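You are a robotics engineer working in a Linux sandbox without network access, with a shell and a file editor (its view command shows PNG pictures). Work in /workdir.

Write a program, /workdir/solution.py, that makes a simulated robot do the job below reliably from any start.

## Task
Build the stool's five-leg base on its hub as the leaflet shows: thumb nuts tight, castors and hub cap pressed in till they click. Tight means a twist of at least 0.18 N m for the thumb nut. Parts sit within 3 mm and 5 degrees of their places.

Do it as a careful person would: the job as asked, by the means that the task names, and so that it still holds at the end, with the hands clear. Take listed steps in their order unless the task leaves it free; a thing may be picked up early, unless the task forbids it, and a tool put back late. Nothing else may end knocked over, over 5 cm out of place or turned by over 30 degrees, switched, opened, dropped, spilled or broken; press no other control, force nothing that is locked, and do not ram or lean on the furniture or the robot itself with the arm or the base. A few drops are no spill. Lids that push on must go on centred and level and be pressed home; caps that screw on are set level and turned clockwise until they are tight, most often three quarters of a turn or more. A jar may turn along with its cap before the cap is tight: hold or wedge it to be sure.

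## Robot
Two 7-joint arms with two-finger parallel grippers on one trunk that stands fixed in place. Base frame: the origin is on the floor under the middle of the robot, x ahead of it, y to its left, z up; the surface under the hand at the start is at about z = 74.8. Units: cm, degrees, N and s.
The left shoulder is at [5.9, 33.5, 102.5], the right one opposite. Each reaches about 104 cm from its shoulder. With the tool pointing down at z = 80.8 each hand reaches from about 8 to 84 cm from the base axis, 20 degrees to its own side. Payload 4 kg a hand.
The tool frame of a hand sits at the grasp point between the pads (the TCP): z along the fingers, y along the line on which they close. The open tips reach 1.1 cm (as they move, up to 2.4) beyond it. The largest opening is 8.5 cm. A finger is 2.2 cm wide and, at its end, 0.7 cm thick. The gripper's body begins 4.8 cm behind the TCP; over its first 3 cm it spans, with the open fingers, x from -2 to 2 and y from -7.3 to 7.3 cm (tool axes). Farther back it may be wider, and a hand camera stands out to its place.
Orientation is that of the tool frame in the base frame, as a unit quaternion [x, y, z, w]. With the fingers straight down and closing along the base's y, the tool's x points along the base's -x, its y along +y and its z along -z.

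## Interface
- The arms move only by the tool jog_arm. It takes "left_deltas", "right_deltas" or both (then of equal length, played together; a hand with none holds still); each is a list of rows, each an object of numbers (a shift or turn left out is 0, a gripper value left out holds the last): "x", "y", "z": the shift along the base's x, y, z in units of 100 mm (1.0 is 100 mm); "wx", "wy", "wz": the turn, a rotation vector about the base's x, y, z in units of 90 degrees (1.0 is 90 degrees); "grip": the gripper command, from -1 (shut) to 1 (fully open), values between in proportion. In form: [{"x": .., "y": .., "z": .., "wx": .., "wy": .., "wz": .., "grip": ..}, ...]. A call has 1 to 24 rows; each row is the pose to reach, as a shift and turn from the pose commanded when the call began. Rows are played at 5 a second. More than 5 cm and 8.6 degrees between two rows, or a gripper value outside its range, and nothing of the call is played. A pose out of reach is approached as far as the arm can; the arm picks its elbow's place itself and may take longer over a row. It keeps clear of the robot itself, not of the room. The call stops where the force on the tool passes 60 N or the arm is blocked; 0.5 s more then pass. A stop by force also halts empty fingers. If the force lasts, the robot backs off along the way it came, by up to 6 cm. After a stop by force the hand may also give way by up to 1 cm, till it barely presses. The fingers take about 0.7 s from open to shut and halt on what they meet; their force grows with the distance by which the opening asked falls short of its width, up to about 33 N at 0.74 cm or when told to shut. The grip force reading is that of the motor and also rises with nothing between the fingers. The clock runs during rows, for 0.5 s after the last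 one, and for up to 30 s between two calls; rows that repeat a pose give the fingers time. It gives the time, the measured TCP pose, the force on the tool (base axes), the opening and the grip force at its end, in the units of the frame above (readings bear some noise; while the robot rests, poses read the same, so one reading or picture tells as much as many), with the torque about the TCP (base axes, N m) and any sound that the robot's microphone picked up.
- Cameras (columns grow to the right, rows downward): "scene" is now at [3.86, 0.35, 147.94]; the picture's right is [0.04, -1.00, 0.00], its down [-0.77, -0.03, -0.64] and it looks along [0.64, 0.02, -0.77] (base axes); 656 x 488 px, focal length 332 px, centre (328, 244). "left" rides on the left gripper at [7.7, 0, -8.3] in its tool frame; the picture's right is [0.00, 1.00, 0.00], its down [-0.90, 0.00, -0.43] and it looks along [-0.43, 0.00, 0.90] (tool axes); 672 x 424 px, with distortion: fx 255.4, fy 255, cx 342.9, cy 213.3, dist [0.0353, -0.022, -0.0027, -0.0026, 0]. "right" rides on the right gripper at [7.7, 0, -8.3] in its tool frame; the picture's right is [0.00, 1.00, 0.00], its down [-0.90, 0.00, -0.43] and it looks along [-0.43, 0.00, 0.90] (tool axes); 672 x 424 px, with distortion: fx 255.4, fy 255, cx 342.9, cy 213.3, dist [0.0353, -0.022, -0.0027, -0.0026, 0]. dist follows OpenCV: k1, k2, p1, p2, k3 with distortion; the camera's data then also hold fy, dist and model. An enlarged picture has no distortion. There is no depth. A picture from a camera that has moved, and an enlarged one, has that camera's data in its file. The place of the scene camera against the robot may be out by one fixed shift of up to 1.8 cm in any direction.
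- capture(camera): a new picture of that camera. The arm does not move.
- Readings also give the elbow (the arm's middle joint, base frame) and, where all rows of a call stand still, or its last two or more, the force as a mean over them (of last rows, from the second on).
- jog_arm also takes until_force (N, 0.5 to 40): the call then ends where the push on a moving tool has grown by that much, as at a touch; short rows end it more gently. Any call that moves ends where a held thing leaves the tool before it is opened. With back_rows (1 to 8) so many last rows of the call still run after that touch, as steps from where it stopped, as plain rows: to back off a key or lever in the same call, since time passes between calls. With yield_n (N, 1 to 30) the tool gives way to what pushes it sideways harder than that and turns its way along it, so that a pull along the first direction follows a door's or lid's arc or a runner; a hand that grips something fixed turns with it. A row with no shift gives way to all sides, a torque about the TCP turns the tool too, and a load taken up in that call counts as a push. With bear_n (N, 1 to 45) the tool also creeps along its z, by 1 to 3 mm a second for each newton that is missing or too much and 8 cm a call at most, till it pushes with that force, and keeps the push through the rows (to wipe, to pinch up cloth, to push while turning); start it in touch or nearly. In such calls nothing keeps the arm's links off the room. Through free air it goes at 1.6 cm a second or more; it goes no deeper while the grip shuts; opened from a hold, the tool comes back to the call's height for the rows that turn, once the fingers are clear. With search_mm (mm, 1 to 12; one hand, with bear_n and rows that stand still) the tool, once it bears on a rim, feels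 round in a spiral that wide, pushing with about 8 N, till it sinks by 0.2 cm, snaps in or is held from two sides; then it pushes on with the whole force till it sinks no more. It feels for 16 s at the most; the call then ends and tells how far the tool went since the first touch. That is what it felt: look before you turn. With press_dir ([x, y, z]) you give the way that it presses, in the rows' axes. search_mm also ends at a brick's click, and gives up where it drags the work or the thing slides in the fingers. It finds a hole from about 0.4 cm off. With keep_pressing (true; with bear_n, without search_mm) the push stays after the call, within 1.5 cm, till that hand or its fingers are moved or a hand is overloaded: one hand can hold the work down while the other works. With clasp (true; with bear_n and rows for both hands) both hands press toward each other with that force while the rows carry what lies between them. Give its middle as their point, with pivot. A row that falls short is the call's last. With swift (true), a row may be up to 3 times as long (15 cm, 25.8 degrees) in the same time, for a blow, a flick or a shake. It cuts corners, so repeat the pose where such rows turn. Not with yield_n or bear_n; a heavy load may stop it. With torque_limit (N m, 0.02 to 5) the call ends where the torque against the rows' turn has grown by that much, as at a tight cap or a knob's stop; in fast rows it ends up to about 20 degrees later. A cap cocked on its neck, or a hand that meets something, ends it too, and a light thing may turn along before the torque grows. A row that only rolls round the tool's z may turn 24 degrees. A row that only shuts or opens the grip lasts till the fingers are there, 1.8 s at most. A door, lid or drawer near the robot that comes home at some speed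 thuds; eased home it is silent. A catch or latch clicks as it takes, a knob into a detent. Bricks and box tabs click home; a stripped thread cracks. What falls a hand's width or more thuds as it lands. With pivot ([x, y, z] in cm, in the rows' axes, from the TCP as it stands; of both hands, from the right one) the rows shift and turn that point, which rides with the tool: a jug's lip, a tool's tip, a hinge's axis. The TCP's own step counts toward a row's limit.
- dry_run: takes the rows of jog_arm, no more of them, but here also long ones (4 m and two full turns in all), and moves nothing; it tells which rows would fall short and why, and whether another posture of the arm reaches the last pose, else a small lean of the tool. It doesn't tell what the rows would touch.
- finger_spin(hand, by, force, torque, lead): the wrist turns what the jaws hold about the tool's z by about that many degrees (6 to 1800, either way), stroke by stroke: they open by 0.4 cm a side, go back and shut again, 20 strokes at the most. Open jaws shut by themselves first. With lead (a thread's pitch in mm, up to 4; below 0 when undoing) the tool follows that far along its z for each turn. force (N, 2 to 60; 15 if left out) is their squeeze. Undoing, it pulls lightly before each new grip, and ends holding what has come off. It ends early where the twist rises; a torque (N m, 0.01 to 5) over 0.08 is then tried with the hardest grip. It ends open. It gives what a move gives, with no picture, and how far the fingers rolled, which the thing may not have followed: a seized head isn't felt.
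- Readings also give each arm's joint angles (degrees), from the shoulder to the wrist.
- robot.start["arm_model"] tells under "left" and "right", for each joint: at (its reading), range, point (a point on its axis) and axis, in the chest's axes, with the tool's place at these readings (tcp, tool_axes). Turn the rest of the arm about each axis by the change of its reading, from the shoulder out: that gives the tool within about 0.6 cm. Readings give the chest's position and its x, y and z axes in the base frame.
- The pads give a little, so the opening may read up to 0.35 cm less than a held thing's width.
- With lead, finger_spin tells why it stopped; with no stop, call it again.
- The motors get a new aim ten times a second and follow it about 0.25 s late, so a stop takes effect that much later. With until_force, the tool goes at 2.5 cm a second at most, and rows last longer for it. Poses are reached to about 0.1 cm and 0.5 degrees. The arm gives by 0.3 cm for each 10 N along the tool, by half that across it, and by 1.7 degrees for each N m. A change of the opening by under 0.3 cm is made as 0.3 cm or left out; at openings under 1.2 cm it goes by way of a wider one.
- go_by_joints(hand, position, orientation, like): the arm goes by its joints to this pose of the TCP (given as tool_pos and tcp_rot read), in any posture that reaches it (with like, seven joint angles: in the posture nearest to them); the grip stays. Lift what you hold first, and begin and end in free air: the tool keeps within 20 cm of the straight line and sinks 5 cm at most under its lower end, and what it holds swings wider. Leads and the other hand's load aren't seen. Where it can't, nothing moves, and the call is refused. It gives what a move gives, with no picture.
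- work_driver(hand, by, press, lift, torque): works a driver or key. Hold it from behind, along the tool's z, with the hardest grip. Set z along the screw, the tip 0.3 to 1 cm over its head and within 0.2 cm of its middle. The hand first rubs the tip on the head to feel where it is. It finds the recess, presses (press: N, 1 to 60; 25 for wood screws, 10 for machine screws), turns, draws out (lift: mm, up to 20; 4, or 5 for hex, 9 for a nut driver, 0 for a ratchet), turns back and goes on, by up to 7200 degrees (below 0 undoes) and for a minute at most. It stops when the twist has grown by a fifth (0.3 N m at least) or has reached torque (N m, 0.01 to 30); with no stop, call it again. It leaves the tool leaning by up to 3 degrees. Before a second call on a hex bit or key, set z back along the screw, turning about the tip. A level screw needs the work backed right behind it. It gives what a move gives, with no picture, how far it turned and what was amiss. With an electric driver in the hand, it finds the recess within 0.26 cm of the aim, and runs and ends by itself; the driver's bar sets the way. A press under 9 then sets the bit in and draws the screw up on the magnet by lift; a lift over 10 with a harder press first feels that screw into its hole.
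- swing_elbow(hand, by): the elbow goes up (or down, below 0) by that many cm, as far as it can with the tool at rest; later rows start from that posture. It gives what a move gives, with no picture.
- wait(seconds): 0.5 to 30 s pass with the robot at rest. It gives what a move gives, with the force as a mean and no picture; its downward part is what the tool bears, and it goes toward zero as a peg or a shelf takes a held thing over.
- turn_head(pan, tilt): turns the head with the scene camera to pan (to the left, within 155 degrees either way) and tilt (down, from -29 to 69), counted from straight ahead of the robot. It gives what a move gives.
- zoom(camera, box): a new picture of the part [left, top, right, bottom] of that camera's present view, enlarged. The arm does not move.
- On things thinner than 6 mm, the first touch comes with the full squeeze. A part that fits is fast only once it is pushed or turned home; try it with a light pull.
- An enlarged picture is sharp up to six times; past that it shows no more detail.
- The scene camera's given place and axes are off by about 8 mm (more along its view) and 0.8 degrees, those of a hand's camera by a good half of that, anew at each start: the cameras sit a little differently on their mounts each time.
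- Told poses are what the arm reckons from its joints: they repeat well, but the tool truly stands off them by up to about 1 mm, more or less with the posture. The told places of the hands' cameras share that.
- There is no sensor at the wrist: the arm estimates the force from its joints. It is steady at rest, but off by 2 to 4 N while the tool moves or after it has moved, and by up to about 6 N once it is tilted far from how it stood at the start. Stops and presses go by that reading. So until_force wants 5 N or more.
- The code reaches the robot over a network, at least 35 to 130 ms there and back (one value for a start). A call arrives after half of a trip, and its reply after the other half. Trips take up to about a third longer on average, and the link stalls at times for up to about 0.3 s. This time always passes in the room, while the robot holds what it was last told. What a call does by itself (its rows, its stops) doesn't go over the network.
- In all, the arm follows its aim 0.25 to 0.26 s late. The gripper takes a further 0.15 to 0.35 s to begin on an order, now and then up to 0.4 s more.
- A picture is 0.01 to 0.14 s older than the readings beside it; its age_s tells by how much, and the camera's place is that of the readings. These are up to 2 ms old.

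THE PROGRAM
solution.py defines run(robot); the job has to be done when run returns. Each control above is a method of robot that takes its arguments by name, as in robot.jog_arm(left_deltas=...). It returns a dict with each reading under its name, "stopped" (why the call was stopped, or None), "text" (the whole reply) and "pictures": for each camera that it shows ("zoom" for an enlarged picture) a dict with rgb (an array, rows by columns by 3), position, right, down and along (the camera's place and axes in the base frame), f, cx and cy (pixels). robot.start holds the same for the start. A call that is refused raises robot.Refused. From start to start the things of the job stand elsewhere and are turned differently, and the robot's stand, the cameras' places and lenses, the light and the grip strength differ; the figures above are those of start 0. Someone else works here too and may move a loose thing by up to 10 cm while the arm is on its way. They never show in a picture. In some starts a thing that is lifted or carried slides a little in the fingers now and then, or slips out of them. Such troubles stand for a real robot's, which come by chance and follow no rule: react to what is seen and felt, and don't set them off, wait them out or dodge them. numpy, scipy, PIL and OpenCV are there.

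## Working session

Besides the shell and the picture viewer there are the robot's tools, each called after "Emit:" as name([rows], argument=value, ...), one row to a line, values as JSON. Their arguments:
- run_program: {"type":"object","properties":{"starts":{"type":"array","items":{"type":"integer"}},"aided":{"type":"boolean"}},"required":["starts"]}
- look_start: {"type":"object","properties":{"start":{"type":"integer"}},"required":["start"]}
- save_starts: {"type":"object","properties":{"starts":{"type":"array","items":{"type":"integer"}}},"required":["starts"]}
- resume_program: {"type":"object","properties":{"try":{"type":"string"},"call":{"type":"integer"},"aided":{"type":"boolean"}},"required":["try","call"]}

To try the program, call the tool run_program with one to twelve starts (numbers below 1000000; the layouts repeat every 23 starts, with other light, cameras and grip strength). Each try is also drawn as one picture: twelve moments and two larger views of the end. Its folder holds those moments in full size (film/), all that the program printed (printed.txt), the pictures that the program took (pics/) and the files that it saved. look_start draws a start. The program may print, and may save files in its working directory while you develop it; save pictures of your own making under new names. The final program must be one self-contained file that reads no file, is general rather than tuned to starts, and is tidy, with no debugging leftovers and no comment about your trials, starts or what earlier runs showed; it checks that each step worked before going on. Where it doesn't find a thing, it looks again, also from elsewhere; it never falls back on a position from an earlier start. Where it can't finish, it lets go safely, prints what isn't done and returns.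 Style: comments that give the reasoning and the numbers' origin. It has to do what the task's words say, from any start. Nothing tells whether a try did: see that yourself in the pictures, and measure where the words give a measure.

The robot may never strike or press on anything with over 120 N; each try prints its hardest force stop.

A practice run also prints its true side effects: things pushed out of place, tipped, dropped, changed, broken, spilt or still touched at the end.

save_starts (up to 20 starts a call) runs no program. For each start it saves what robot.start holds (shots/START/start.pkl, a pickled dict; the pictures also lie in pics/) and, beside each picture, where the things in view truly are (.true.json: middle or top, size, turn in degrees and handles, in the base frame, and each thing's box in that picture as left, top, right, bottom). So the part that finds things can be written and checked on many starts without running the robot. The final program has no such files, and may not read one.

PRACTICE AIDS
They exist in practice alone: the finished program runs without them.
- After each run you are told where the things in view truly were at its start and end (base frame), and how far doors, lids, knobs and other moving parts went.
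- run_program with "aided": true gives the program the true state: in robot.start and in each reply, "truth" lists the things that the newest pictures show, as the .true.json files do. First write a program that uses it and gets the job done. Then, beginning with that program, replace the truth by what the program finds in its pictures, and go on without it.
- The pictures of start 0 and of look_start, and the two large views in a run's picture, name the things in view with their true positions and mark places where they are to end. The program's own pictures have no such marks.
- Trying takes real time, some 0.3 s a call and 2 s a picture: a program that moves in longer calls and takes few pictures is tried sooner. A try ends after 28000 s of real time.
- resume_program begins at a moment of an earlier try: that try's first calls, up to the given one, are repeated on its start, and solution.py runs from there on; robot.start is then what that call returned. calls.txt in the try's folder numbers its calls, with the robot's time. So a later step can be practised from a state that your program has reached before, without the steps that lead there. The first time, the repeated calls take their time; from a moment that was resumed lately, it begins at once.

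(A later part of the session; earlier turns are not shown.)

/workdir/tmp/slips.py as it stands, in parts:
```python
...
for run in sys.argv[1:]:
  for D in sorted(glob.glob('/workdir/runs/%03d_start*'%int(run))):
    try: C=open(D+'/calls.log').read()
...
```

Emit:
run_program(starts=[200,201,202,203,204,205,206,207], aided=false)

```text
start 200: the program ran to its end; ended at 2355 s after 874 calls; force stops 0; side effects: none; picture: runs/028_start200/film.png
truly, at the start (base frame, cm): stool leg middle [39.0, 43.5, 75.2], turned -87.0 degrees; stool leg middle [47.7, 46.7, 75.2], turned -106.0 degrees; stool leg middle [53.6, 28.7, 75.2], turned -156.0 degrees; stool leg middle [59.6, 44.9, 75.2], turned -57.0 degrees; stool leg middle [75.6, 49.8, 75.2], turned 48.0 degrees; clamp ring middle [54.8, -26.8, 76.1], turned -67.0 degrees; thumb nut middle [58.2, -11.9, 76.0], turned -166.0 degrees; stool castor middle [45.5, 12.4, 77.4], turned 159.0 degrees; thumb nut middle [69.7, -29.6, 76.0], turned -22.0 degrees; stool castor middle [57.7, -1.0, 77.4], turned 99.0 degrees; thumb nut middle [67.2, -17.9, 76.0], turned -45.0 degrees; stool castor middle [40.8, -9.1, 76.2], turned -122.0 degrees; thumb nut middle [91.2, -31.8, 75.2], turned -143.0 degrees; stool castor middle [71.2, -4.8, 76.2], turned -27.0 degrees; thumb nut middle [81.5, -19.3, 75.2], turned 33.0 degrees; stool castor middle [77.2, -27.4, 76.4], turned -56.0 degrees
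truly, at the end (base frame, cm): stool leg middle [45.8, 2.7, 78.8], turned -144.0 degrees; stool leg middle [45.7, 16.2, 78.8], turned 144.0 degrees; stool leg middle [58.6, -1.4, 78.8], turned -72.0 degrees; stool leg middle [58.6, 20.5, 78.8], turned 72.0 degrees; stool leg middle [66.5, 9.4, 78.8], turned 0.0 degrees; clamp ring middle [55.1, 9.5, 80.6], turned 126.0 degrees; thumb nut middle [50.8, 12.6, 81.6], turned 33.0 degrees; stool castor middle [61.1, -9.1, 81.4], turned -71.0 degrees; thumb nut middle [50.8, 6.4, 81.6], turned -104.0 degrees; stool castor middle [39.2, 21.0, 81.4], turned 144.0 degrees; thumb nut middle [56.6, 4.6, 81.6], turned 135.0 degrees; stool castor middle [39.2, -2.0, 81.4], turned -144.0 degrees; thumb nut middle [60.2, 9.5, 81.6], turned -71.0 degrees; stool castor middle [74.6, 9.4, 81.4], turned 0.0 degrees; thumb nut middle [56.6, 14.4, 81.6], turned 0.0 degrees; stool castor middle [61.1, 28.2, 81.4], turned 72.0 degrees
The base is built.

start 201: the program ran to its end; ended at 2284 s after 873 calls; force stops 0; side effects: none; picture: runs/028_start201/film.png
truly, at the start (base frame, cm): stool leg middle [58.1, -25.7, 75.2], turned -44.0 degrees; stool leg middle [92.6, -28.2, 75.2], turned 34.0 degrees; stool leg middle [68.0, -18.8, 75.2], turned -106.0 degrees; stool leg middle [89.6, -17.5, 75.2], turned 39.0 degrees; stool leg middle [83.1, -36.7, 75.2], turned 142.0 degrees; clamp ring middle [25.2, -66.3, 76.0], turned -130.0 degrees; thumb nut middle [38.2, -70.6, 76.0], turned -25.0 degrees; stool castor middle [34.3, -56.3, 76.8], turned 159.0 degrees; thumb nut middle [24.6, -84.5, 75.2], turned -1.0 degrees; stool castor middle [41.8, -45.4, 77.4], turned 102.0 degrees; thumb nut middle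 [27.8, -48.7, 75.2], turned 55.0 degrees; stool castor middle [45.2, -80.4, 77.0], turned 158.0 degrees; thumb nut middle [60.7, -69.3, 75.2], turned 165.0 degrees; stool castor middle [55.0, -64.7, 76.6], turned 137.0 degrees; thumb nut middle [25.6, -94.4, 75.2], turned -143.0 degrees; stool castor middle [52.6, -70.3, 76.2], turned 21.0 degrees
truly, at the end (base frame, cm): stool leg middle [50.9, -35.0, 78.8], turned 99.0 degrees; stool leg middle [62.9, -41.1, 78.8], turned 27.0 degrees; stool leg middle [41.4, -44.5, 78.8], turned 171.0 degrees; stool leg middle [60.8, -54.5, 78.8], turned -45.0 degrees; stool leg middle [47.5, -56.5, 78.8], turned -117.0 degrees; clamp ring middle [52.7, -46.3, 80.6], turned 153.0 degrees; thumb nut middle [50.3, -51.0, 81.6], turned -101.0 degrees; stool castor middle [43.8, -63.7, 81.4], turned -117.0 degrees; thumb nut middle [47.5, -45.5, 81.6], turned 97.0 degrees; stool castor middle [49.6, -27.0, 81.4], turned 99.0 degrees; thumb nut middle [57.3, -44.0, 81.6], turned -13.0 degrees; stool castor middle [33.4, -43.2, 81.4], turned 171.0 degrees; thumb nut middle [56.3, -50.0, 81.6], turned -177.0 degrees; stool castor middle [66.5, -60.2, 81.4], turned -45.0 degrees; thumb nut middle [51.9, -41.2, 81.6], turned 131.0 degrees; stool castor middle [70.1, -37.5, 81.4], turned 27.0 degrees
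The base is built.

start 202: the program ran to its end; ended at 2184 s after 780 calls; force stops 0; side effects: none; picture: runs/028_start202/film.png
truly, at the start (base frame, cm): stool leg middle [70.0, 38.8, 75.2], turned 93.0 degrees; stool leg middle [33.4, 37.7, 75.2], turned 117.0 degrees; stool leg middle [43.8, 31.5, 75.2], turned -97.0 degrees; stool leg middle [56.4, 15.0, 75.2], turned -61.0 degrees; stool leg middle [56.1, 33.6, 75.2], turned -155.0 degrees; clamp ring middle [44.5, -33.5, 76.1], turned -92.0 degrees; thumb nut middle [70.8, -40.7, 75.2], turned -159.0 degrees; stool castor middle [35.4, -19.9, 76.5], turned 47.0 degrees; thumb nut middle [62.4, -14.3, 75.2], turned 83.0 degrees; stool castor middle [72.3, -29.9, 76.2], turned -48.0 degrees; thumb nut middle [27.0, -15.1, 75.2], turned 59.0 degrees; stool castor middle [62.3, -8.6, 76.5], turned -166.0 degrees; thumb nut middle [59.9, -19.0, 75.2], turned -69.0 degrees; stool castor middle [37.1, -8.0, 77.4], turned -54.0 degrees; thumb nut middle [54.9, -18.4, 75.2], turned -170.0 degrees; stool castor middle [61.0, -29.9, 77.0], turned 46.0 degrees
truly, at the end (base frame, cm): stool leg middle [48.5, 10.4, 78.8], turned 72.0 degrees; stool leg middle [56.5, -0.4, 78.8], turned 0.0 degrees; stool leg middle [35.8, 6.2, 78.8], turned 144.0 degrees; stool leg middle [48.5, -11.4, 78.8], turned -72.0 degrees; stool leg middle [35.7, -7.2, 78.8], turned -144.0 degrees; clamp ring middle [45.0, -0.5, 80.6], turned 126.0 degrees; thumb nut middle [46.6, 4.5, 81.6], turned 136.0 degrees; stool castor middle [29.2, 11.0, 81.4], turned 144.0 degrees; thumb nut middle [46.6, -5.4, 81.6], turned 75.0 degrees; stool castor middle [51.0, 18.1, 81.4], turned 72.0 degrees; thumb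 nut middle [40.8, -3.5, 81.6], turned -20.0 degrees; stool castor middle [29.2, -12.0, 81.4], turned -144.0 degrees; thumb nut middle [50.2, -0.5, 81.6], turned -176.0 degrees; stool castor middle [51.0, -19.1, 81.4], turned -72.0 degrees; thumb nut middle [40.8, 2.6, 81.6], turned 179.0 degrees; stool castor middle [64.6, -0.4, 81.4], turned 0.0 degrees
The base is built.

start 203: the program ran to its end; ended at 2820 s after 1117 calls; force stops 0; side effects: none; picture: runs/028_start203/film.png
truly, at the start (base frame, cm): stool leg middle [42.5, 39.3, 75.2], turned -87.0 degrees; stool leg middle [49.7, 49.6, 75.2], turned -90.0 degrees; stool leg middle [54.8, 47.3, 75.2], turned -92.0 degrees; stool leg middle [62.4, 42.1, 75.2], turned -77.0 degrees; stool leg middle [73.1, 43.7, 75.2], turned -116.0 degrees; clamp ring middle [46.4, -20.5, 76.2], turned -66.0 degrees; thumb nut middle [46.3, -1.3, 75.2], turned 16.0 degrees; stool castor middle [47.5, 8.1, 77.4], turned 66.0 degrees; thumb nut middle [61.4, -35.1, 75.2], turned 75.0 degrees; stool castor middle [82.3, -17.9, 76.2], turned 68.0 degrees; thumb nut middle [66.1, -1.8, 75.2], turned 130.0 degrees; stool castor middle [44.7, 20.1, 77.4], turned 73.0 degrees; thumb nut middle [62.8, -13.6, 76.0], turned 143.0 degrees; stool castor middle [64.0, 9.2, 77.4], turned 56.0 degrees; thumb nut middle [78.0, 4.5, 75.2], turned -104.0 degrees; stool castor middle [51.4, -4.5, 76.5], turned 102.0 degrees
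truly, at the end (base frame, cm): stool leg middle [45.7, 21.3, 78.8], turned 144.0 degrees; stool leg middle [58.6, 25.4, 78.8], turned 72.0 degrees; stool leg middle [58.6, 3.6, 78.8], turned -72.0 degrees; stool leg middle [45.7, 7.7, 78.8], turned -144.0 degrees; stool leg middle [66.5, 14.5, 78.8], turned 0.0 degrees; clamp ring middle [55.0, 14.6, 80.6], turned -90.0 degrees; thumb nut middle [50.8, 11.5, 81.6], turned 84.0 degrees; stool castor middle [39.2, 2.9, 81.4], turned -144.0 degrees; thumb nut middle [56.6, 9.6, 81.6], turned -136.0 degrees; stool castor middle [74.6, 14.5, 81.4], turned 0.0 degrees; thumb nut middle [60.2, 14.5, 81.6], turned 35.0 degrees; stool castor middle [39.2, 26.0, 81.4], turned 144.0 degrees; thumb nut middle [56.6, 19.5, 81.6], turned -12.0 degrees; stool castor middle [61.0, 33.1, 81.4], turned 72.0 degrees; thumb nut middle [50.8, 17.6, 81.6], turned -67.0 degrees; stool castor middle [61.1, -4.1, 81.4], turned -71.0 degrees
a part slipped out of the fingers
a part slipped out of the fingers
a part slipped out of the fingers
The base is built.

start 204: the program ran to its end; ended at 2146 s after 802 calls; force stops 0; side effects: none; picture: runs/028_start204/film.png
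truly, at the start (base frame, cm): stool leg middle [34.4, 25.1, 75.2], turned -86.0 degrees; stool leg middle [40.6, 31.1, 75.2], turned -94.0 degrees; stool leg middle [39.1, 13.3, 75.2], turned -3.0 degrees; stool leg middle [54.5, 34.4, 75.2], turned -87.0 degrees; stool leg middle [66.5, 20.9, 75.2], turned -107.0 degrees; clamp ring middle [41.2, -43.0, 76.2], turned -70.0 degrees; thumb nut middle [32.8, -21.0, 75.2], turned -91.0 degrees; stool castor middle [60.1, -11.4, 77.4], turned -175.0 degrees; thumb nut middle [79.2, -45.6, 75.2], turned 91.0 degrees; stool castor middle [80.3, -34.7, 76.2], turned -4.0 degrees; thumb nut middle [74.0, -40.5, 75.2], turned 155.0 degrees; stool castor middle [63.0, -55.1, 76.2], turned 109.0 degrees; thumb nut middle [37.5, -22.5, 75.2], turned 37.0 degrees; stool castor middle [62.7, -24.6, 76.2], turned -159.0 degrees; thumb nut middle [70.1, -21.8, 75.2], turned -130.0 degrees; stool castor middle [63.4, -36.8, 77.0], turned 157.0 degrees
truly, at the end (base frame, cm): stool leg middle [40.7, -12.2, 78.8], turned -144.0 degrees; stool leg middle [53.6, -16.5, 78.8], turned -72.0 degrees; stool leg middle [40.7, 1.2, 78.8], turned 144.0 degrees; stool leg middle [61.5, -5.5, 78.8], turned 0.0 degrees; stool leg middle [53.6, 5.4, 78.8], turned 72.0 degrees; clamp ring middle [50.0, -5.5, 80.6], turned -162.0 degrees; thumb nut middle [45.8, -8.5, 81.6], turned -148.0 degrees; stool castor middle [34.1, -17.0, 81.4], turned -144.0 degrees; thumb nut middle [45.8, -2.4, 81.6], turned -54.0 degrees; stool castor middle [56.1, 13.1, 81.4], turned 72.0 degrees; thumb nut middle [55.2, -5.5, 81.6], turned -125.0 degrees; stool castor middle [69.6, -5.4, 81.4], turned 1.0 degrees; thumb nut middle [51.6, -0.5, 81.6], turned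 76.0 degrees; stool castor middle [56.1, -24.2, 81.4], turned -71.0 degrees; thumb nut middle [51.6, -10.4, 81.6], turned -127.0 degrees; stool castor middle [34.1, 6.0, 81.4], turned 144.0 degrees
The base is built.

start 205: the program ran to its end; ended at 2463 s after 929 calls; force stops 0; side effects: none; picture: runs/028_start205/film.png
truly, at the start (base frame, cm): stool leg middle [38.0, 32.8, 75.2], turned 90.0 degrees; stool leg middle [46.3, 33.3, 75.2], turned -80.0 degrees; stool leg middle [53.8, 41.1, 75.2], turned -95.0 degrees; stool leg middle [68.4, 26.2, 75.2], turned 76.0 degrees; stool leg middle [75.8, 26.2, 75.2], turned -91.0 degrees; clamp ring middle [46.5, -28.3, 76.2], turned -76.0 degrees; thumb nut middle [38.6, -11.3, 75.2], turned 120.0 degrees; stool castor middle [47.3, -1.0, 77.4], turned -153.0 degrees; thumb nut middle [59.7, -45.8, 75.2], turned 110.0 degrees; stool castor middle [65.4, -28.5, 77.0], turned 92.0 degrees; thumb nut middle [80.7, -24.8, 75.2], turned 151.0 degrees; stool castor middle [40.4, 9.1, 77.4], turned -163.0 degrees; thumb nut middle [78.7, -5.5, 75.2], turned 34.0 degrees; stool castor middle [67.1, 3.6, 77.4], turned 151.0 degrees; thumb nut middle [44.3, -14.3, 75.2], turned -90.0 degrees; stool castor middle [79.7, -31.2, 76.2], turned 94.0 degrees
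truly, at the end (base frame, cm): stool leg middle [58.5, -6.3, 78.8], turned -72.0 degrees; stool leg middle [45.8, 11.3, 78.8], turned 144.0 degrees; stool leg middle [45.7, -2.2, 78.8], turned -144.0 degrees; stool leg middle [58.5, 15.4, 78.8], turned 72.0 degrees; stool leg middle [66.5, 4.5, 78.8], turned 0.0 degrees; clamp ring middle [55.1, 4.6, 80.6], turned -18.0 degrees; thumb nut middle [56.6, -0.4, 81.6], turned -89.0 degrees; stool castor middle [61.0, -14.0, 81.4], turned -71.0 degrees; thumb nut middle [56.6, 9.5, 81.6], turned 140.0 degrees; stool castor middle [61.0, 23.1, 81.4], turned 72.0 degrees; thumb nut middle [50.8, 7.6, 81.6], turned 31.0 degrees; stool castor middle [39.1, -6.9, 81.4], turned -144.0 degrees; thumb nut middle [60.2, 4.5, 81.6], turned 84.0 degrees; stool castor middle [39.3, 16.0, 81.4], turned 144.0 degrees; thumb nut middle [50.8, 1.5, 81.6], turned -116.0 degrees; stool castor middle [74.6, 4.6, 81.4], turned 0.0 degrees
The base is built.

start 206: the program ran to its end; ended at 2382 s after 895 calls; force stops 0; side effects: none; picture: runs/028_start206/film.png
truly, at the start (base frame, cm): stool leg middle [39.6, 38.2, 75.2], turned -95.0 degrees; stool leg middle [46.8, 28.5, 75.2], turned -89.0 degrees; stool leg middle [80.8, 37.6, 75.2], turned -70.0 degrees; stool leg middle [64.3, 34.3, 75.2], turned -98.0 degrees; stool leg middle [73.0, 18.4, 75.2], turned -93.0 degrees; clamp ring middle [51.2, -31.6, 76.1], turned -86.0 degrees; thumb nut middle [76.7, -1.5, 75.2], turned -48.0 degrees; stool castor middle [36.2, -0.2, 76.4], turned 75.0 degrees; thumb nut middle [83.8, -23.8, 75.2], turned 105.0 degrees; stool castor middle [43.2, -14.6, 76.2], turned 121.0 degrees; thumb nut middle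 [55.8, -45.8, 75.2], turned -177.0 degrees; stool castor middle [61.4, 12.8, 77.4], turned -44.0 degrees; thumb nut middle [61.9, -24.6, 76.0], turned 137.0 degrees; stool castor middle [63.3, -13.8, 76.2], turned 96.0 degrees; thumb nut middle [82.6, -37.0, 75.2], turned -177.0 degrees; stool castor middle [64.6, 1.3, 77.4], turned 127.0 degrees
truly, at the end (base frame, cm): stool leg middle [45.8, -2.2, 78.8], turned -144.0 degrees; stool leg middle [58.6, 15.4, 78.8], turned 72.0 degrees; stool leg middle [58.5, -6.4, 78.8], turned -72.0 degrees; stool leg middle [45.7, 11.2, 78.8], turned 144.0 degrees; stool leg middle [66.5, 4.6, 78.8], turned 0.0 degrees; clamp ring middle [55.0, 4.6, 80.6], turned -162.0 degrees; thumb nut middle [56.6, 9.5, 81.6], turned -144.0 degrees; stool castor middle [39.1, 16.0, 81.4], turned 144.0 degrees; thumb nut middle [60.2, 4.5, 81.6], turned 8.0 degrees; stool castor middle [39.2, -6.9, 81.4], turned -145.0 degrees; thumb nut middle [50.8, 1.5, 81.6], turned -86.0 degrees; stool castor middle [61.1, -14.1, 81.4], turned -72.0 degrees; thumb nut middle [56.6, -0.4, 81.6], turned -81.0 degrees; stool castor middle [61.1, 23.1, 81.4], turned 72.0 degrees; thumb nut middle [50.8, 7.6, 81.6], turned 96.0 degrees; stool castor middle [74.6, 4.5, 81.4], turned 0.0 degrees
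The base is built.

start 207: the program ran to its end; ended at 2435 s after 932 calls; force stops 0; side effects: none; picture: runs/028_start207/film.png
truly, at the start (base frame, cm): stool leg middle [46.6, 23.7, 75.2], turned 179.0 degrees; stool leg middle [35.6, 41.8, 75.2], turned -84.0 degrees; stool leg middle [48.9, 37.1, 75.2], turned -82.0 degrees; stool leg middle [56.9, 41.2, 75.2], turned -83.0 degrees; stool leg middle [74.1, 36.5, 75.2], turned 31.0 degrees; clamp ring middle [41.1, -34.4, 76.2], turned -70.0 degrees; thumb nut middle [70.1, -2.1, 75.2], turned 72.0 degrees; stool castor middle [62.6, -10.0, 76.2], turned 124.0 degrees; thumb nut middle [54.3, -30.2, 76.0], turned 26.0 degrees; stool castor middle [48.6, -15.0, 76.4], turned 178.0 degrees; thumb nut middle [56.9, -35.8, 76.0], turned -86.0 degrees; stool castor middle [56.6, 11.8, 77.4], turned -139.0 degrees; thumb nut middle [80.4, -31.5, 75.2], turned 94.0 degrees; stool castor middle [56.6, -19.3, 78.1], turned -90.0 degrees; thumb nut middle [60.1, -43.9, 75.1], turned -52.0 degrees; stool castor middle [72.7, -22.9, 76.2], turned 70.0 degrees
truly, at the end (base frame, cm): stool leg middle [40.8, 11.2, 78.8], turned 144.0 degrees; stool leg middle [53.6, -6.4, 78.8], turned -72.0 degrees; stool leg middle [53.6, 15.4, 78.8], turned 72.0 degrees; stool leg middle [40.6, -2.2, 78.8], turned -144.0 degrees; stool leg middle [61.4, 4.5, 78.8], turned 0.0 degrees; clamp ring middle [50.1, 4.5, 80.6], turned -162.0 degrees; thumb nut middle [55.2, 4.5, 81.6], turned 151.0 degrees; stool castor middle [56.0, -14.1, 81.4], turned -72.0 degrees; thumb nut middle [51.6, -0.4, 81.6], turned 71.0 degrees; stool castor middle [34.1, -7.0, 81.4], turned -144.0 degrees; thumb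 nut middle [45.8, 1.4, 81.6], turned 54.0 degrees; stool castor middle [56.1, 23.1, 81.4], turned 72.0 degrees; thumb nut middle [51.6, 9.4, 81.6], turned -147.0 degrees; stool castor middle [34.2, 15.9, 81.4], turned 144.0 degrees; thumb nut middle [45.8, 7.6, 81.6], turned 170.0 degrees; stool castor middle [69.5, 4.4, 81.4], turned 0.0 degrees
a part slipped out of the fingers
a part slipped out of the fingers
The base is built.
```

```bash
cd /workdir; ls runs/028_start200; ls runs/028_start200/pics | sort -t_ -k1 -n | tail -6; cat > tmp/endfinal.py <<'E'
# endfinal.py RUN: the program's last zoom picture of each try (its review of the finished base)
import sys,glob,cv2,numpy as np,re
ims=[]
for run in sys.argv[1:]:
  for D in sorted(glob.glob('/workdir/runs/%03d_start*'%int(run))):
    fs=sorted(glob.glob(D+'/pics/*_zoom.png'),key=lambda f:int(f.split('/')[-1].split('_')[0]))
    im=cv2.imread(fs[-1]); h,w=im.shape[:2]; im=im[:,(w-h)//2-10:(w+h)//2+10]; im=cv2.resize(im,(400,382),interpolation=cv2.INTER_AREA)
    cv2.putText(im,D.split('start')[-1],(5,22),0,.7,(0,255,255),2); ims.append(im)
c=4 if len(ims)>6 else 3
while len(ims)%c: ims.append(0*ims[0])
cv2.imwrite('/workdir/tmp/a.png',np.vstack([np.hstack(ims[k:k+c]) for k in range(0,len(ims),c)]))
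E
python tmp/endfinal.py 28; for d in runs/028_*; do echo $d $(grep -c finger_spin $d/calls.txt); done; head -c 600 runs/028_start200/calls.txt
```

```text
calls.txt
film
film.png
pics
printed.txt
solution.py
925_zoom.json
925_zoom.png
931_left.json
931_left.png
932_zoom.json
932_zoom.png
runs/028_start200 15
runs/028_start201 15
runs/028_start202 15
runs/028_start203 15
runs/028_start204 15
runs/028_start205 15
runs/028_start206 15
runs/028_start207 15
1 1.1 s turn_head
2 4.3 s jog_arm
3 7.3 s jog_arm
4 8.9 s swing_elbow
5 12.1 s jog_arm
6 15.2 s jog_arm
7 16.1 s swing_elbow
8 16.1 s capture
9 16.5 s zoom
10 16.5 s zoom
11 16.6 s zoom
12 16.7 s zoom
13 16.7 s zoom
14 16.8 s zoom
15 34.2 s jog_arm
16 38.8 s jog_arm
17 43.3 s jog_arm
18 43.4 s capture
19 43.4 s zoom
20 46.8 s jog_arm
21 50.2 s jog_arm
22 50.2 s capture
23 50.3 s zoom
24 54.5 s jog_arm
25 54.5 s capture
26 54.6 s zoom
27 58.1 s jog_arm
28 58.2 s capture
29 58.2 s zoom
30 61.8 s jog_arm
31 65.4 s jog_arm
32 65.4 s capture
33 65.5 s zoom
34 70.5 s jog_arm
35 70.6 s capture
36 70.
```

View /workdir/tmp/a.png

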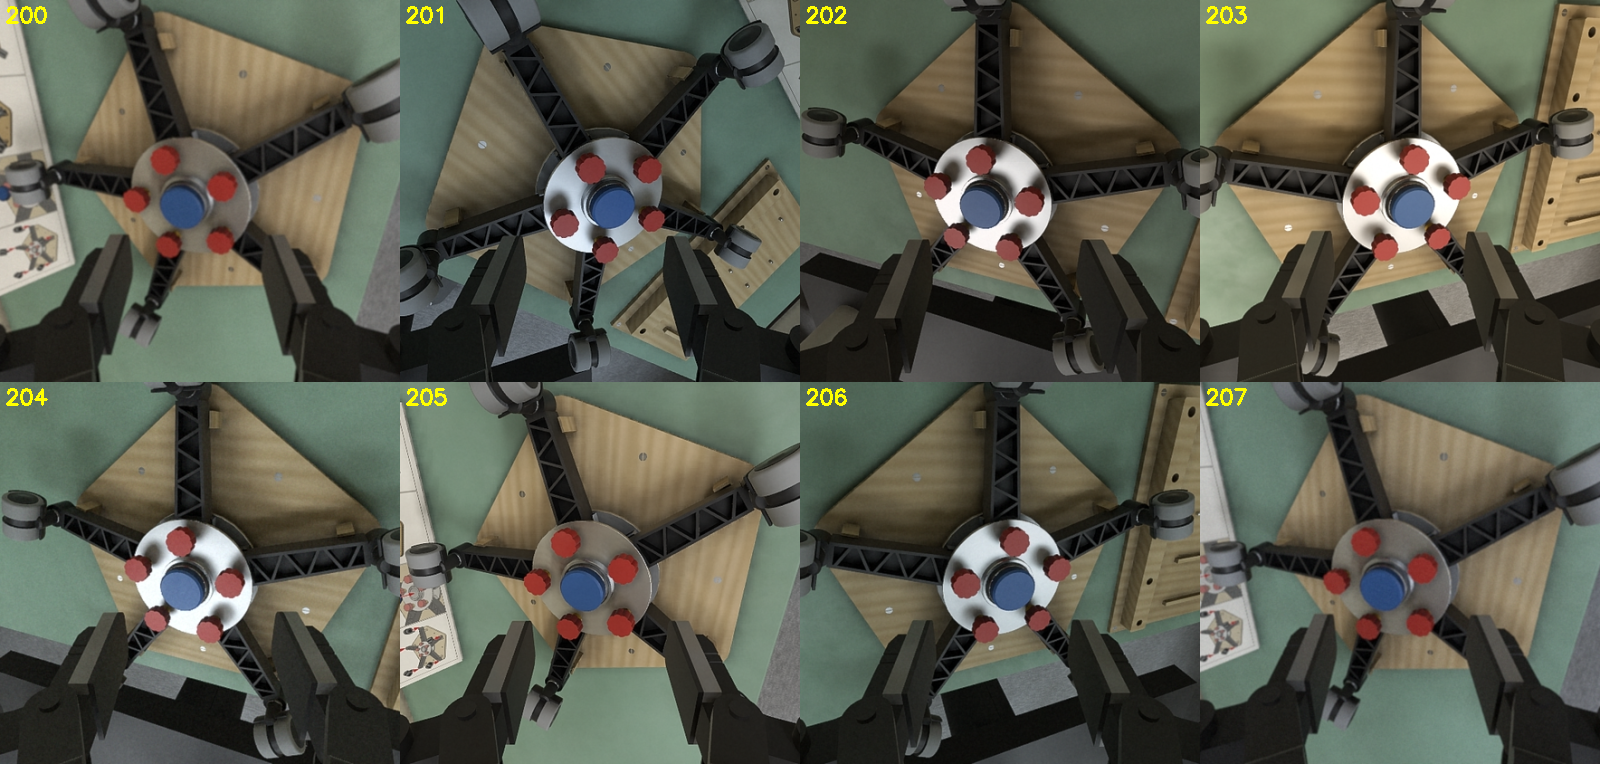

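Emit:
run_program(starts=[208,209,210,211,212,213,214,215], aided=false)

```text
start 208: the program ran to its end; ended at 2162 s after 768 calls; force stops 0; side effects: none; picture: runs/029_start208/film.png
truly, at the start (base frame, cm): stool leg middle [36.2, 25.6, 75.2], turned 51.0 degrees; stool leg middle [39.8, 10.2, 75.2], turned -160.0 degrees; stool leg middle [47.9, 27.2, 75.2], turned -77.0 degrees; stool leg middle [66.0, 8.0, 75.2], turned 106.0 degrees; stool leg middle [63.6, 24.9, 75.2], turned 17.0 degrees; clamp ring middle [44.9, -43.4, 76.2], turned -63.0 degrees; thumb nut middle [68.1, -47.1, 76.0], turned 22.0 degrees; stool castor middle [41.2, -3.2, 77.4], turned -58.0 degrees; thumb nut middle [43.9, -21.3, 75.2], turned 49.0 degrees; stool castor middle [69.7, -7.7, 77.0], turned 138.0 degrees; thumb nut middle [55.3, -59.3, 75.2], turned -46.0 degrees; stool castor middle [46.4, -14.8, 77.4], turned -165.0 degrees; thumb nut middle [58.9, -49.0, 76.0], turned 99.0 degrees; stool castor middle [56.2, 2.5, 77.4], turned -119.0 degrees; thumb nut middle [38.7, -26.9, 76.0], turned -121.0 degrees; stool castor middle [59.6, -8.8, 77.4], turned -153.0 degrees
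truly, at the end (base frame, cm): stool leg middle [40.8, 1.3, 78.8], turned 144.0 degrees; stool leg middle [53.5, -16.4, 78.8], turned -72.0 degrees; stool leg middle [40.7, -12.3, 78.8], turned -144.0 degrees; stool leg middle [53.6, 5.4, 78.8], turned 72.0 degrees; stool leg middle [61.5, -5.5, 78.8], turned 0.0 degrees; clamp ring middle [50.1, -5.5, 80.6], turned -18.0 degrees; thumb nut middle [51.6, -0.5, 81.6], turned -91.0 degrees; stool castor middle [56.1, 13.1, 81.4], turned 72.0 degrees; thumb nut middle [45.8, -8.5, 81.6], turned -178.0 degrees; stool castor middle [69.6, -5.5, 81.4], turned 1.0 degrees; thumb nut middle [45.8, -2.4, 81.6], turned 57.0 degrees; stool castor middle [56.0, -24.1, 81.4], turned -71.0 degrees; thumb nut middle [55.2, -5.5, 81.6], turned -115.0 degrees; stool castor middle [34.1, -17.1, 81.4], turned -144.0 degrees; thumb nut middle [51.6, -10.4, 81.6], turned 136.0 degrees; stool castor middle [34.2, 6.0, 81.4], turned 144.0 degrees
The base is built.

start 209: the program ran to its end; ended at 2115 s after 785 calls; force stops 0; side effects: none; picture: runs/029_start209/film.png
truly, at the start (base frame, cm): stool leg middle [31.6, 47.7, 75.2], turned 83.0 degrees; stool leg middle [34.0, 23.8, 75.2], turned -95.0 degrees; stool leg middle [45.4, 33.0, 75.2], turned -89.0 degrees; stool leg middle [51.7, 26.9, 75.2], turned -86.0 degrees; stool leg middle [68.1, 30.0, 75.2], turned 67.0 degrees; clamp ring middle [36.2, -38.0, 76.2], turned -70.0 degrees; thumb nut middle [34.8, -14.8, 75.2], turned 36.0 degrees; stool castor middle [41.0, -10.8, 77.4], turned -96.0 degrees; thumb nut middle [38.1, -19.8, 75.2], turned 109.0 degrees; stool castor middle [48.4, -12.1, 77.4], turned 79.0 degrees; thumb nut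 middle [58.4, -30.1, 76.0], turned 93.0 degrees; stool castor middle [63.8, -14.8, 76.2], turned 23.0 degrees; thumb nut middle [79.6, -39.9, 75.2], turned -77.0 degrees; stool castor middle [55.0, -20.8, 76.8], turned -122.0 degrees; thumb nut middle [73.2, -29.7, 75.2], turned 78.0 degrees; stool castor middle [55.9, -1.1, 77.4], turned -55.0 degrees
truly, at the end (base frame, cm): stool leg middle [35.7, -7.3, 78.8], turned -144.0 degrees; stool leg middle [35.7, 6.2, 78.8], turned 144.0 degrees; stool leg middle [56.5, -0.6, 78.8], turned 0.0 degrees; stool leg middle [48.6, 10.4, 78.8], turned 72.0 degrees; stool leg middle [48.6, -11.5, 78.8], turned -72.0 degrees; clamp ring middle [45.0, -0.5, 80.6], turned -18.0 degrees; thumb nut middle [46.6, 4.4, 81.6], turned -19.0 degrees; stool castor middle [51.1, -19.2, 81.4], turned -72.0 degrees; thumb nut middle [46.6, -5.4, 81.6], turned -172.0 degrees; stool castor middle [29.2, -12.1, 81.4], turned -144.0 degrees; thumb nut middle [50.2, -0.5, 81.6], turned 153.0 degrees; stool castor middle [51.1, 18.1, 81.4], turned 72.0 degrees; thumb nut middle [40.8, 2.6, 81.6], turned 21.0 degrees; stool castor middle [64.6, -0.6, 81.4], turned 0.0 degrees; thumb nut middle [40.8, -3.6, 81.6], turned -174.0 degrees; stool castor middle [29.1, 10.9, 81.4], turned 145.0 degrees
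The base is built.

start 210: the program ran to its end; ended at 2504 s after 973 calls; force stops 0; side effects: none; picture: runs/029_start210/film.png
truly, at the start (base frame, cm): stool leg middle [37.3, 27.8, 75.2], turned 92.0 degrees; stool leg middle [43.5, 33.4, 75.2], turned -86.0 degrees; stool leg middle [64.8, 46.7, 75.2], turned 104.0 degrees; stool leg middle [56.6, 28.9, 75.2], turned -35.0 degrees; stool leg middle [73.5, 34.0, 75.2], turned -90.0 degrees; clamp ring middle [42.2, -34.1, 76.2], turned -70.0 degrees; thumb nut middle [69.2, -30.1, 76.0], turned -108.0 degrees; stool castor middle [34.8, -15.6, 76.8], turned -127.0 degrees; thumb nut middle [68.4, -39.5, 76.0], turned 102.0 degrees; stool castor middle [41.5, 1.4, 77.4], turned -42.0 degrees; thumb nut middle [72.2, 3.6, 75.2], turned 101.0 degrees; stool castor middle [43.6, 10.8, 77.4], turned -78.0 degrees; thumb nut middle [81.1, -21.3, 75.2], turned -130.0 degrees; stool castor middle [65.1, -11.0, 76.2], turned -20.0 degrees; thumb nut middle [72.6, -16.4, 75.2], turned 81.0 degrees; stool castor middle [47.6, -9.8, 77.4], turned -124.0 degrees
truly, at the end (base frame, cm): stool leg middle [40.8, -2.2, 78.8], turned -144.0 degrees; stool leg middle [40.8, 11.2, 78.8], turned 144.0 degrees; stool leg middle [61.5, 4.5, 78.8], turned 0.0 degrees; stool leg middle [53.5, 15.4, 78.8], turned 72.0 degrees; stool leg middle [53.6, -6.4, 78.8], turned -72.0 degrees; clamp ring middle [50.0, 4.5, 80.6], turned -18.0 degrees; thumb nut middle [55.2, 4.5, 81.6], turned -132.0 degrees; stool castor middle [69.6, 4.5, 81.4], turned 0.0 degrees; thumb nut middle [45.8, 1.5, 81.6], turned -179.0 degrees; stool castor middle [56.1, -14.1, 81.4], turned -72.0 degrees; thumb nut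 middle [51.6, -0.4, 81.6], turned 126.0 degrees; stool castor middle [34.3, -7.0, 81.4], turned -144.0 degrees; thumb nut middle [45.8, 7.6, 81.6], turned 44.0 degrees; stool castor middle [34.2, 15.9, 81.4], turned 144.0 degrees; thumb nut middle [51.6, 9.5, 81.6], turned 72.0 degrees; stool castor middle [56.0, 23.1, 81.4], turned 72.0 degrees
a part slipped out of the fingers
a part slipped out of the fingers
a part slipped out of the fingers
a part slipped out of the fingers
The base is built.

start 211: the program ran to its end; ended at 2200 s after 801 calls; force stops 0; side effects: none; picture: runs/029_start211/film.png
truly, at the start (base frame, cm): stool leg middle [40.5, 51.0, 75.2], turned 75.0 degrees; stool leg middle [45.3, 32.9, 75.2], turned -92.0 degrees; stool leg middle [56.0, 40.3, 75.2], turned 73.0 degrees; stool leg middle [67.1, 32.5, 75.2], turned -56.0 degrees; stool leg middle [76.5, 52.1, 75.2], turned -56.0 degrees; clamp ring middle [47.0, -25.3, 76.2], turned -93.0 degrees; thumb nut middle [87.5, -17.6, 75.2], turned 1.0 degrees; stool castor middle [72.8, -7.2, 76.2], turned 24.0 degrees; thumb nut middle [70.6, -30.5, 76.0], turned 173.0 degrees; stool castor middle [57.4, -0.8, 77.4], turned -111.0 degrees; thumb nut middle [53.4, -9.9, 75.3], turned -31.0 degrees; stool castor middle [62.7, -24.2, 77.0], turned -60.0 degrees; thumb nut middle [68.9, -39.2, 75.2], turned 152.0 degrees; stool castor middle [44.5, -7.1, 76.2], turned -160.0 degrees; thumb nut middle [65.0, -30.3, 76.0], turned 177.0 degrees; stool castor middle [72.6, 18.4, 76.2], turned 39.0 degrees
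truly, at the end (base frame, cm): stool leg middle [58.6, -1.4, 78.8], turned -72.0 degrees; stool leg middle [45.8, 16.2, 78.8], turned 144.0 degrees; stool leg middle [66.5, 9.5, 78.8], turned 0.0 degrees; stool leg middle [58.6, 20.4, 78.8], turned 72.0 degrees; stool leg middle [45.7, 2.7, 78.8], turned -144.0 degrees; clamp ring middle [54.9, 9.5, 80.6], turned 126.0 degrees; thumb nut middle [56.6, 14.5, 81.6], turned -41.0 degrees; stool castor middle [74.6, 9.5, 81.4], turned 0.0 degrees; thumb nut middle [50.8, 12.6, 81.6], turned -176.0 degrees; stool castor middle [39.2, -2.0, 81.4], turned -145.0 degrees; thumb nut middle [56.6, 4.6, 81.6], turned 35.0 degrees; stool castor middle [61.1, -9.1, 81.4], turned -72.0 degrees; thumb nut middle [60.2, 9.5, 81.6], turned 179.0 degrees; stool castor middle [39.2, 20.9, 81.4], turned 144.0 degrees; thumb nut middle [50.8, 6.5, 81.6], turned 103.0 degrees; stool castor middle [61.1, 28.1, 81.4], turned 72.0 degrees
The base is built.

start 212: the program ran to its end; ended at 2326 s after 896 calls; force stops 0; side effects: none; picture: runs/029_start212/film.png
truly, at the start (base frame, cm): stool leg middle [46.9, 26.8, 75.2], turned -100.0 degrees; stool leg middle [53.5, 32.3, 75.2], turned -88.0 degrees; stool leg middle [61.6, 31.3, 75.2], turned -94.0 degrees; stool leg middle [67.6, 27.3, 75.2], turned -93.0 degrees; stool leg middle [87.5, 25.6, 75.2], turned -7.0 degrees; clamp ring middle [52.1, -39.1, 76.2], turned -69.0 degrees; thumb nut middle [67.0, -35.4, 76.0], turned 28.0 degrees; stool castor middle [44.8, -15.4, 76.5], turned 104.0 degrees; thumb nut middle [48.7, -22.1, 76.0], turned -167.0 degrees; stool castor middle [46.6, -3.5, 77.4], turned -180.0 degrees; thumb nut middle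 [66.2, -30.1, 76.0], turned 57.0 degrees; stool castor middle [58.9, -20.1, 76.2], turned -150.0 degrees; thumb nut middle [76.5, -16.6, 75.2], turned 117.0 degrees; stool castor middle [62.1, -8.9, 77.4], turned 68.0 degrees; thumb nut middle [68.4, -49.2, 75.2], turned -84.0 degrees; stool castor middle [82.1, -24.0, 76.2], turned 117.0 degrees
truly, at the end (base frame, cm): stool leg middle [63.6, 10.4, 78.8], turned 72.0 degrees; stool leg middle [71.4, -0.6, 78.8], turned 0.0 degrees; stool leg middle [50.7, -7.3, 78.8], turned -145.0 degrees; stool leg middle [50.7, 6.2, 78.8], turned 144.0 degrees; stool leg middle [63.5, -11.4, 78.8], turned -72.0 degrees; clamp ring middle [60.1, -0.5, 80.6], turned 54.0 degrees; thumb nut middle [61.6, -5.4, 81.6], turned -80.0 degrees; stool castor middle [44.1, -12.0, 81.4], turned -144.0 degrees; thumb nut middle [55.8, -3.6, 81.6], turned -107.0 degrees; stool castor middle [66.0, 18.1, 81.4], turned 71.0 degrees; thumb nut middle [55.8, 2.6, 81.6], turned -124.0 degrees; stool castor middle [44.2, 10.9, 81.4], turned 144.0 degrees; thumb nut middle [65.2, -0.5, 81.6], turned 24.0 degrees; stool castor middle [66.0, -19.1, 81.4], turned -72.0 degrees; thumb nut middle [61.6, 4.4, 81.6], turned -76.0 degrees; stool castor middle [79.5, -0.5, 81.4], turned 1.0 degrees
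a part slipped out of the fingers
a part slipped out of the fingers
The base is built.

start 213: the program ran to its end; ended at 2141 s after 779 calls; force stops 0; side effects: none; picture: runs/029_start213/film.png
truly, at the start (base frame, cm): stool leg middle [31.3, 25.7, 75.2], turned -91.0 degrees; stool leg middle [38.3, 31.8, 75.2], turned -77.0 degrees; stool leg middle [45.2, 34.6, 75.2], turned -93.0 degrees; stool leg middle [59.1, 32.3, 75.2], turned 102.0 degrees; stool leg middle [61.9, 13.6, 75.2], turned -105.0 degrees; clamp ring middle [36.9, -38.6, 76.2], turned -69.0 degrees; thumb nut middle [61.0, -18.1, 75.2], turned 68.0 degrees; stool castor middle [54.6, -11.5, 77.4], turned 76.0 degrees; thumb nut middle [67.4, -23.0, 75.2], turned -162.0 degrees; stool castor middle [29.1, -16.4, 76.2], turned -45.0 degrees; thumb nut middle [64.9, -9.4, 75.2], turned -79.0 degrees; stool castor middle [51.9, -49.7, 76.2], turned 155.0 degrees; thumb nut middle [80.1, -24.5, 75.2], turned 16.0 degrees; stool castor middle [43.4, -12.3, 77.4], turned 111.0 degrees; thumb nut middle [79.6, -31.4, 75.2], turned -123.0 degrees; stool castor middle [42.2, -20.2, 76.2], turned -134.0 degrees
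truly, at the end (base frame, cm): stool leg middle [35.8, 6.3, 78.8], turned 144.0 degrees; stool leg middle [48.5, -11.4, 78.8], turned -72.0 degrees; stool leg middle [48.5, 10.3, 78.8], turned 72.0 degrees; stool leg middle [56.5, -0.4, 78.8], turned 0.0 degrees; stool leg middle [35.7, -7.2, 78.8], turned -144.0 degrees; clamp ring middle [45.1, -0.5, 80.6], turned -162.0 degrees; thumb nut middle [46.6, -5.4, 81.6], turned 81.0 degrees; stool castor middle [29.3, 11.0, 81.4], turned 144.0 degrees; thumb nut middle [40.8, -3.5, 81.6], turned -100.0 degrees; stool castor middle [64.6, -0.4, 81.4], turned 0.0 degrees; thumb nut middle [50.2, -0.5, 81.6], turned -11.0 degrees; stool castor middle [51.0, 18.1, 81.4], turned 72.0 degrees; thumb nut middle [40.8, 2.6, 81.6], turned 98.0 degrees; stool castor middle [29.2, -12.0, 81.4], turned -144.0 degrees; thumb nut middle [46.6, 4.5, 81.6], turned -37.0 degrees; stool castor middle [51.0, -19.2, 81.4], turned -73.0 degrees
The base is built.

start 214: the program ran to its end; ended at 2393 s after 897 calls; force stops 0; side effects: none; picture: runs/029_start214/film.png
truly, at the start (base frame, cm): stool leg middle [44.6, 33.7, 75.2], turned 76.0 degrees; stool leg middle [51.7, 51.0, 75.2], turned -89.0 degrees; stool leg middle [57.0, 47.9, 75.2], turned -91.0 degrees; stool leg middle [65.7, 52.3, 75.2], turned -114.0 degrees; stool leg middle [78.4, 54.6, 75.2], turned -128.0 degrees; clamp ring middle [51.9, -21.2, 76.2], turned -72.0 degrees; thumb nut middle [66.7, -33.4, 75.2], turned 166.0 degrees; stool castor middle [69.8, 9.3, 77.4], turned -30.0 degrees; thumb nut middle [73.7, -36.3, 75.2], turned -157.0 degrees; stool castor middle [43.5, 14.2, 77.3], turned -136.0 degrees; thumb nut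 middle [45.0, -1.0, 75.2], turned -75.0 degrees; stool castor middle [75.5, -15.2, 77.0], turned 124.0 degrees; thumb nut middle [63.9, -27.2, 76.0], turned 123.0 degrees; stool castor middle [68.6, 23.9, 77.4], turned 167.0 degrees; thumb nut middle [71.6, -0.5, 75.2], turned -118.0 degrees; stool castor middle [79.4, -4.0, 76.4], turned 21.0 degrees
truly, at the end (base frame, cm): stool leg middle [50.8, 21.2, 78.8], turned 144.0 degrees; stool leg middle [63.6, 3.6, 78.8], turned -72.0 degrees; stool leg middle [50.8, 7.8, 78.8], turned -144.0 degrees; stool leg middle [63.6, 25.4, 78.8], turned 72.0 degrees; stool leg middle [71.5, 14.5, 78.8], turned 0.0 degrees; clamp ring middle [60.1, 14.5, 80.6], turned -18.0 degrees; thumb nut middle [55.8, 17.6, 81.6], turned -95.0 degrees; stool castor middle [44.2, 25.9, 81.4], turned 145.0 degrees; thumb nut middle [61.6, 19.5, 81.6], turned -110.0 degrees; stool castor middle [66.1, 33.1, 81.4], turned 72.0 degrees; thumb nut middle [55.8, 11.5, 81.6], turned -131.0 degrees; stool castor middle [66.1, -4.2, 81.5], turned -73.0 degrees; thumb nut middle [61.6, 9.6, 81.6], turned 104.0 degrees; stool castor middle [44.3, 3.0, 81.4], turned -143.0 degrees; thumb nut middle [65.2, 14.5, 81.6], turned -155.0 degrees; stool castor middle [79.6, 14.5, 81.4], turned 1.0 degrees
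The base is built.

start 215: the program ran to its end; ended at 2370 s after 942 calls; force stops 0; side effects: none; picture: runs/029_start215/film.png
truly, at the start (base frame, cm): stool leg middle [37.2, 29.9, 75.2], turned -85.0 degrees; stool leg middle [44.1, 36.0, 75.2], turned -93.0 degrees; stool leg middle [55.0, 37.2, 75.2], turned -86.0 degrees; stool leg middle [62.6, 37.2, 75.2], turned -87.0 degrees; stool leg middle [64.4, 21.1, 75.2], turned 23.0 degrees; clamp ring middle [41.3, -35.2, 76.2], turned -65.0 degrees; thumb nut middle [43.5, -53.4, 75.2], turned -93.0 degrees; stool castor middle [49.2, -14.1, 77.4], turned -59.0 degrees; thumb nut middle [37.6, -16.7, 75.2], turned 84.0 degrees; stool castor middle [66.9, -12.4, 76.8], turned 57.0 degrees; thumb nut middle [62.8, -31.3, 76.0], turned -127.0 degrees; stool castor middle [41.2, -4.2, 77.4], turned 14.0 degrees; thumb nut middle [54.4, -50.0, 75.2], turned 100.0 degrees; stool castor middle [55.9, -30.6, 77.0], turned -176.0 degrees; thumb nut middle [73.0, -0.7, 75.2], turned 115.0 degrees; stool castor middle [61.6, 0.3, 77.4], turned -73.0 degrees
truly, at the end (base frame, cm): stool leg middle [40.8, -7.3, 78.8], turned -144.0 degrees; stool leg middle [40.7, 6.3, 78.8], turned 144.0 degrees; stool leg middle [61.5, -0.5, 78.8], turned 0.0 degrees; stool leg middle [53.6, -11.5, 78.8], turned -72.0 degrees; stool leg middle [53.6, 10.5, 78.8], turned 72.0 degrees; clamp ring middle [49.9, -0.5, 80.6], turned -18.0 degrees; thumb nut middle [51.6, 4.5, 81.6], turned 35.0 degrees; stool castor middle [34.2, 11.1, 81.4], turned 144.0 degrees; thumb nut middle [45.8, 2.6, 81.6], turned -17.0 degrees; stool castor middle [69.6, -0.5, 81.4], turned 0.0 degrees; thumb nut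 middle [51.6, -5.4, 81.6], turned -93.0 degrees; stool castor middle [34.2, -12.0, 81.4], turned -144.0 degrees; thumb nut middle [45.8, -3.5, 81.6], turned -178.0 degrees; stool castor middle [56.1, 18.2, 81.4], turned 72.0 degrees; thumb nut middle [55.2, -0.5, 81.6], turned 119.0 degrees; stool castor middle [56.1, -19.2, 81.4], turned -72.0 degrees
a part slipped out of the fingers
The base is built.
```

```bash
cd /workdir; python tmp/endfinal.py 29; for d in runs/029_*; do echo $d $(grep -c finger_spin $d/calls.txt); done
```

```text
runs/029_start208 15
runs/029_start209 15
runs/029_start210 15
runs/029_start211 15
runs/029_start212 15
runs/029_start213 15
runs/029_start214 15
runs/029_start215 15
```

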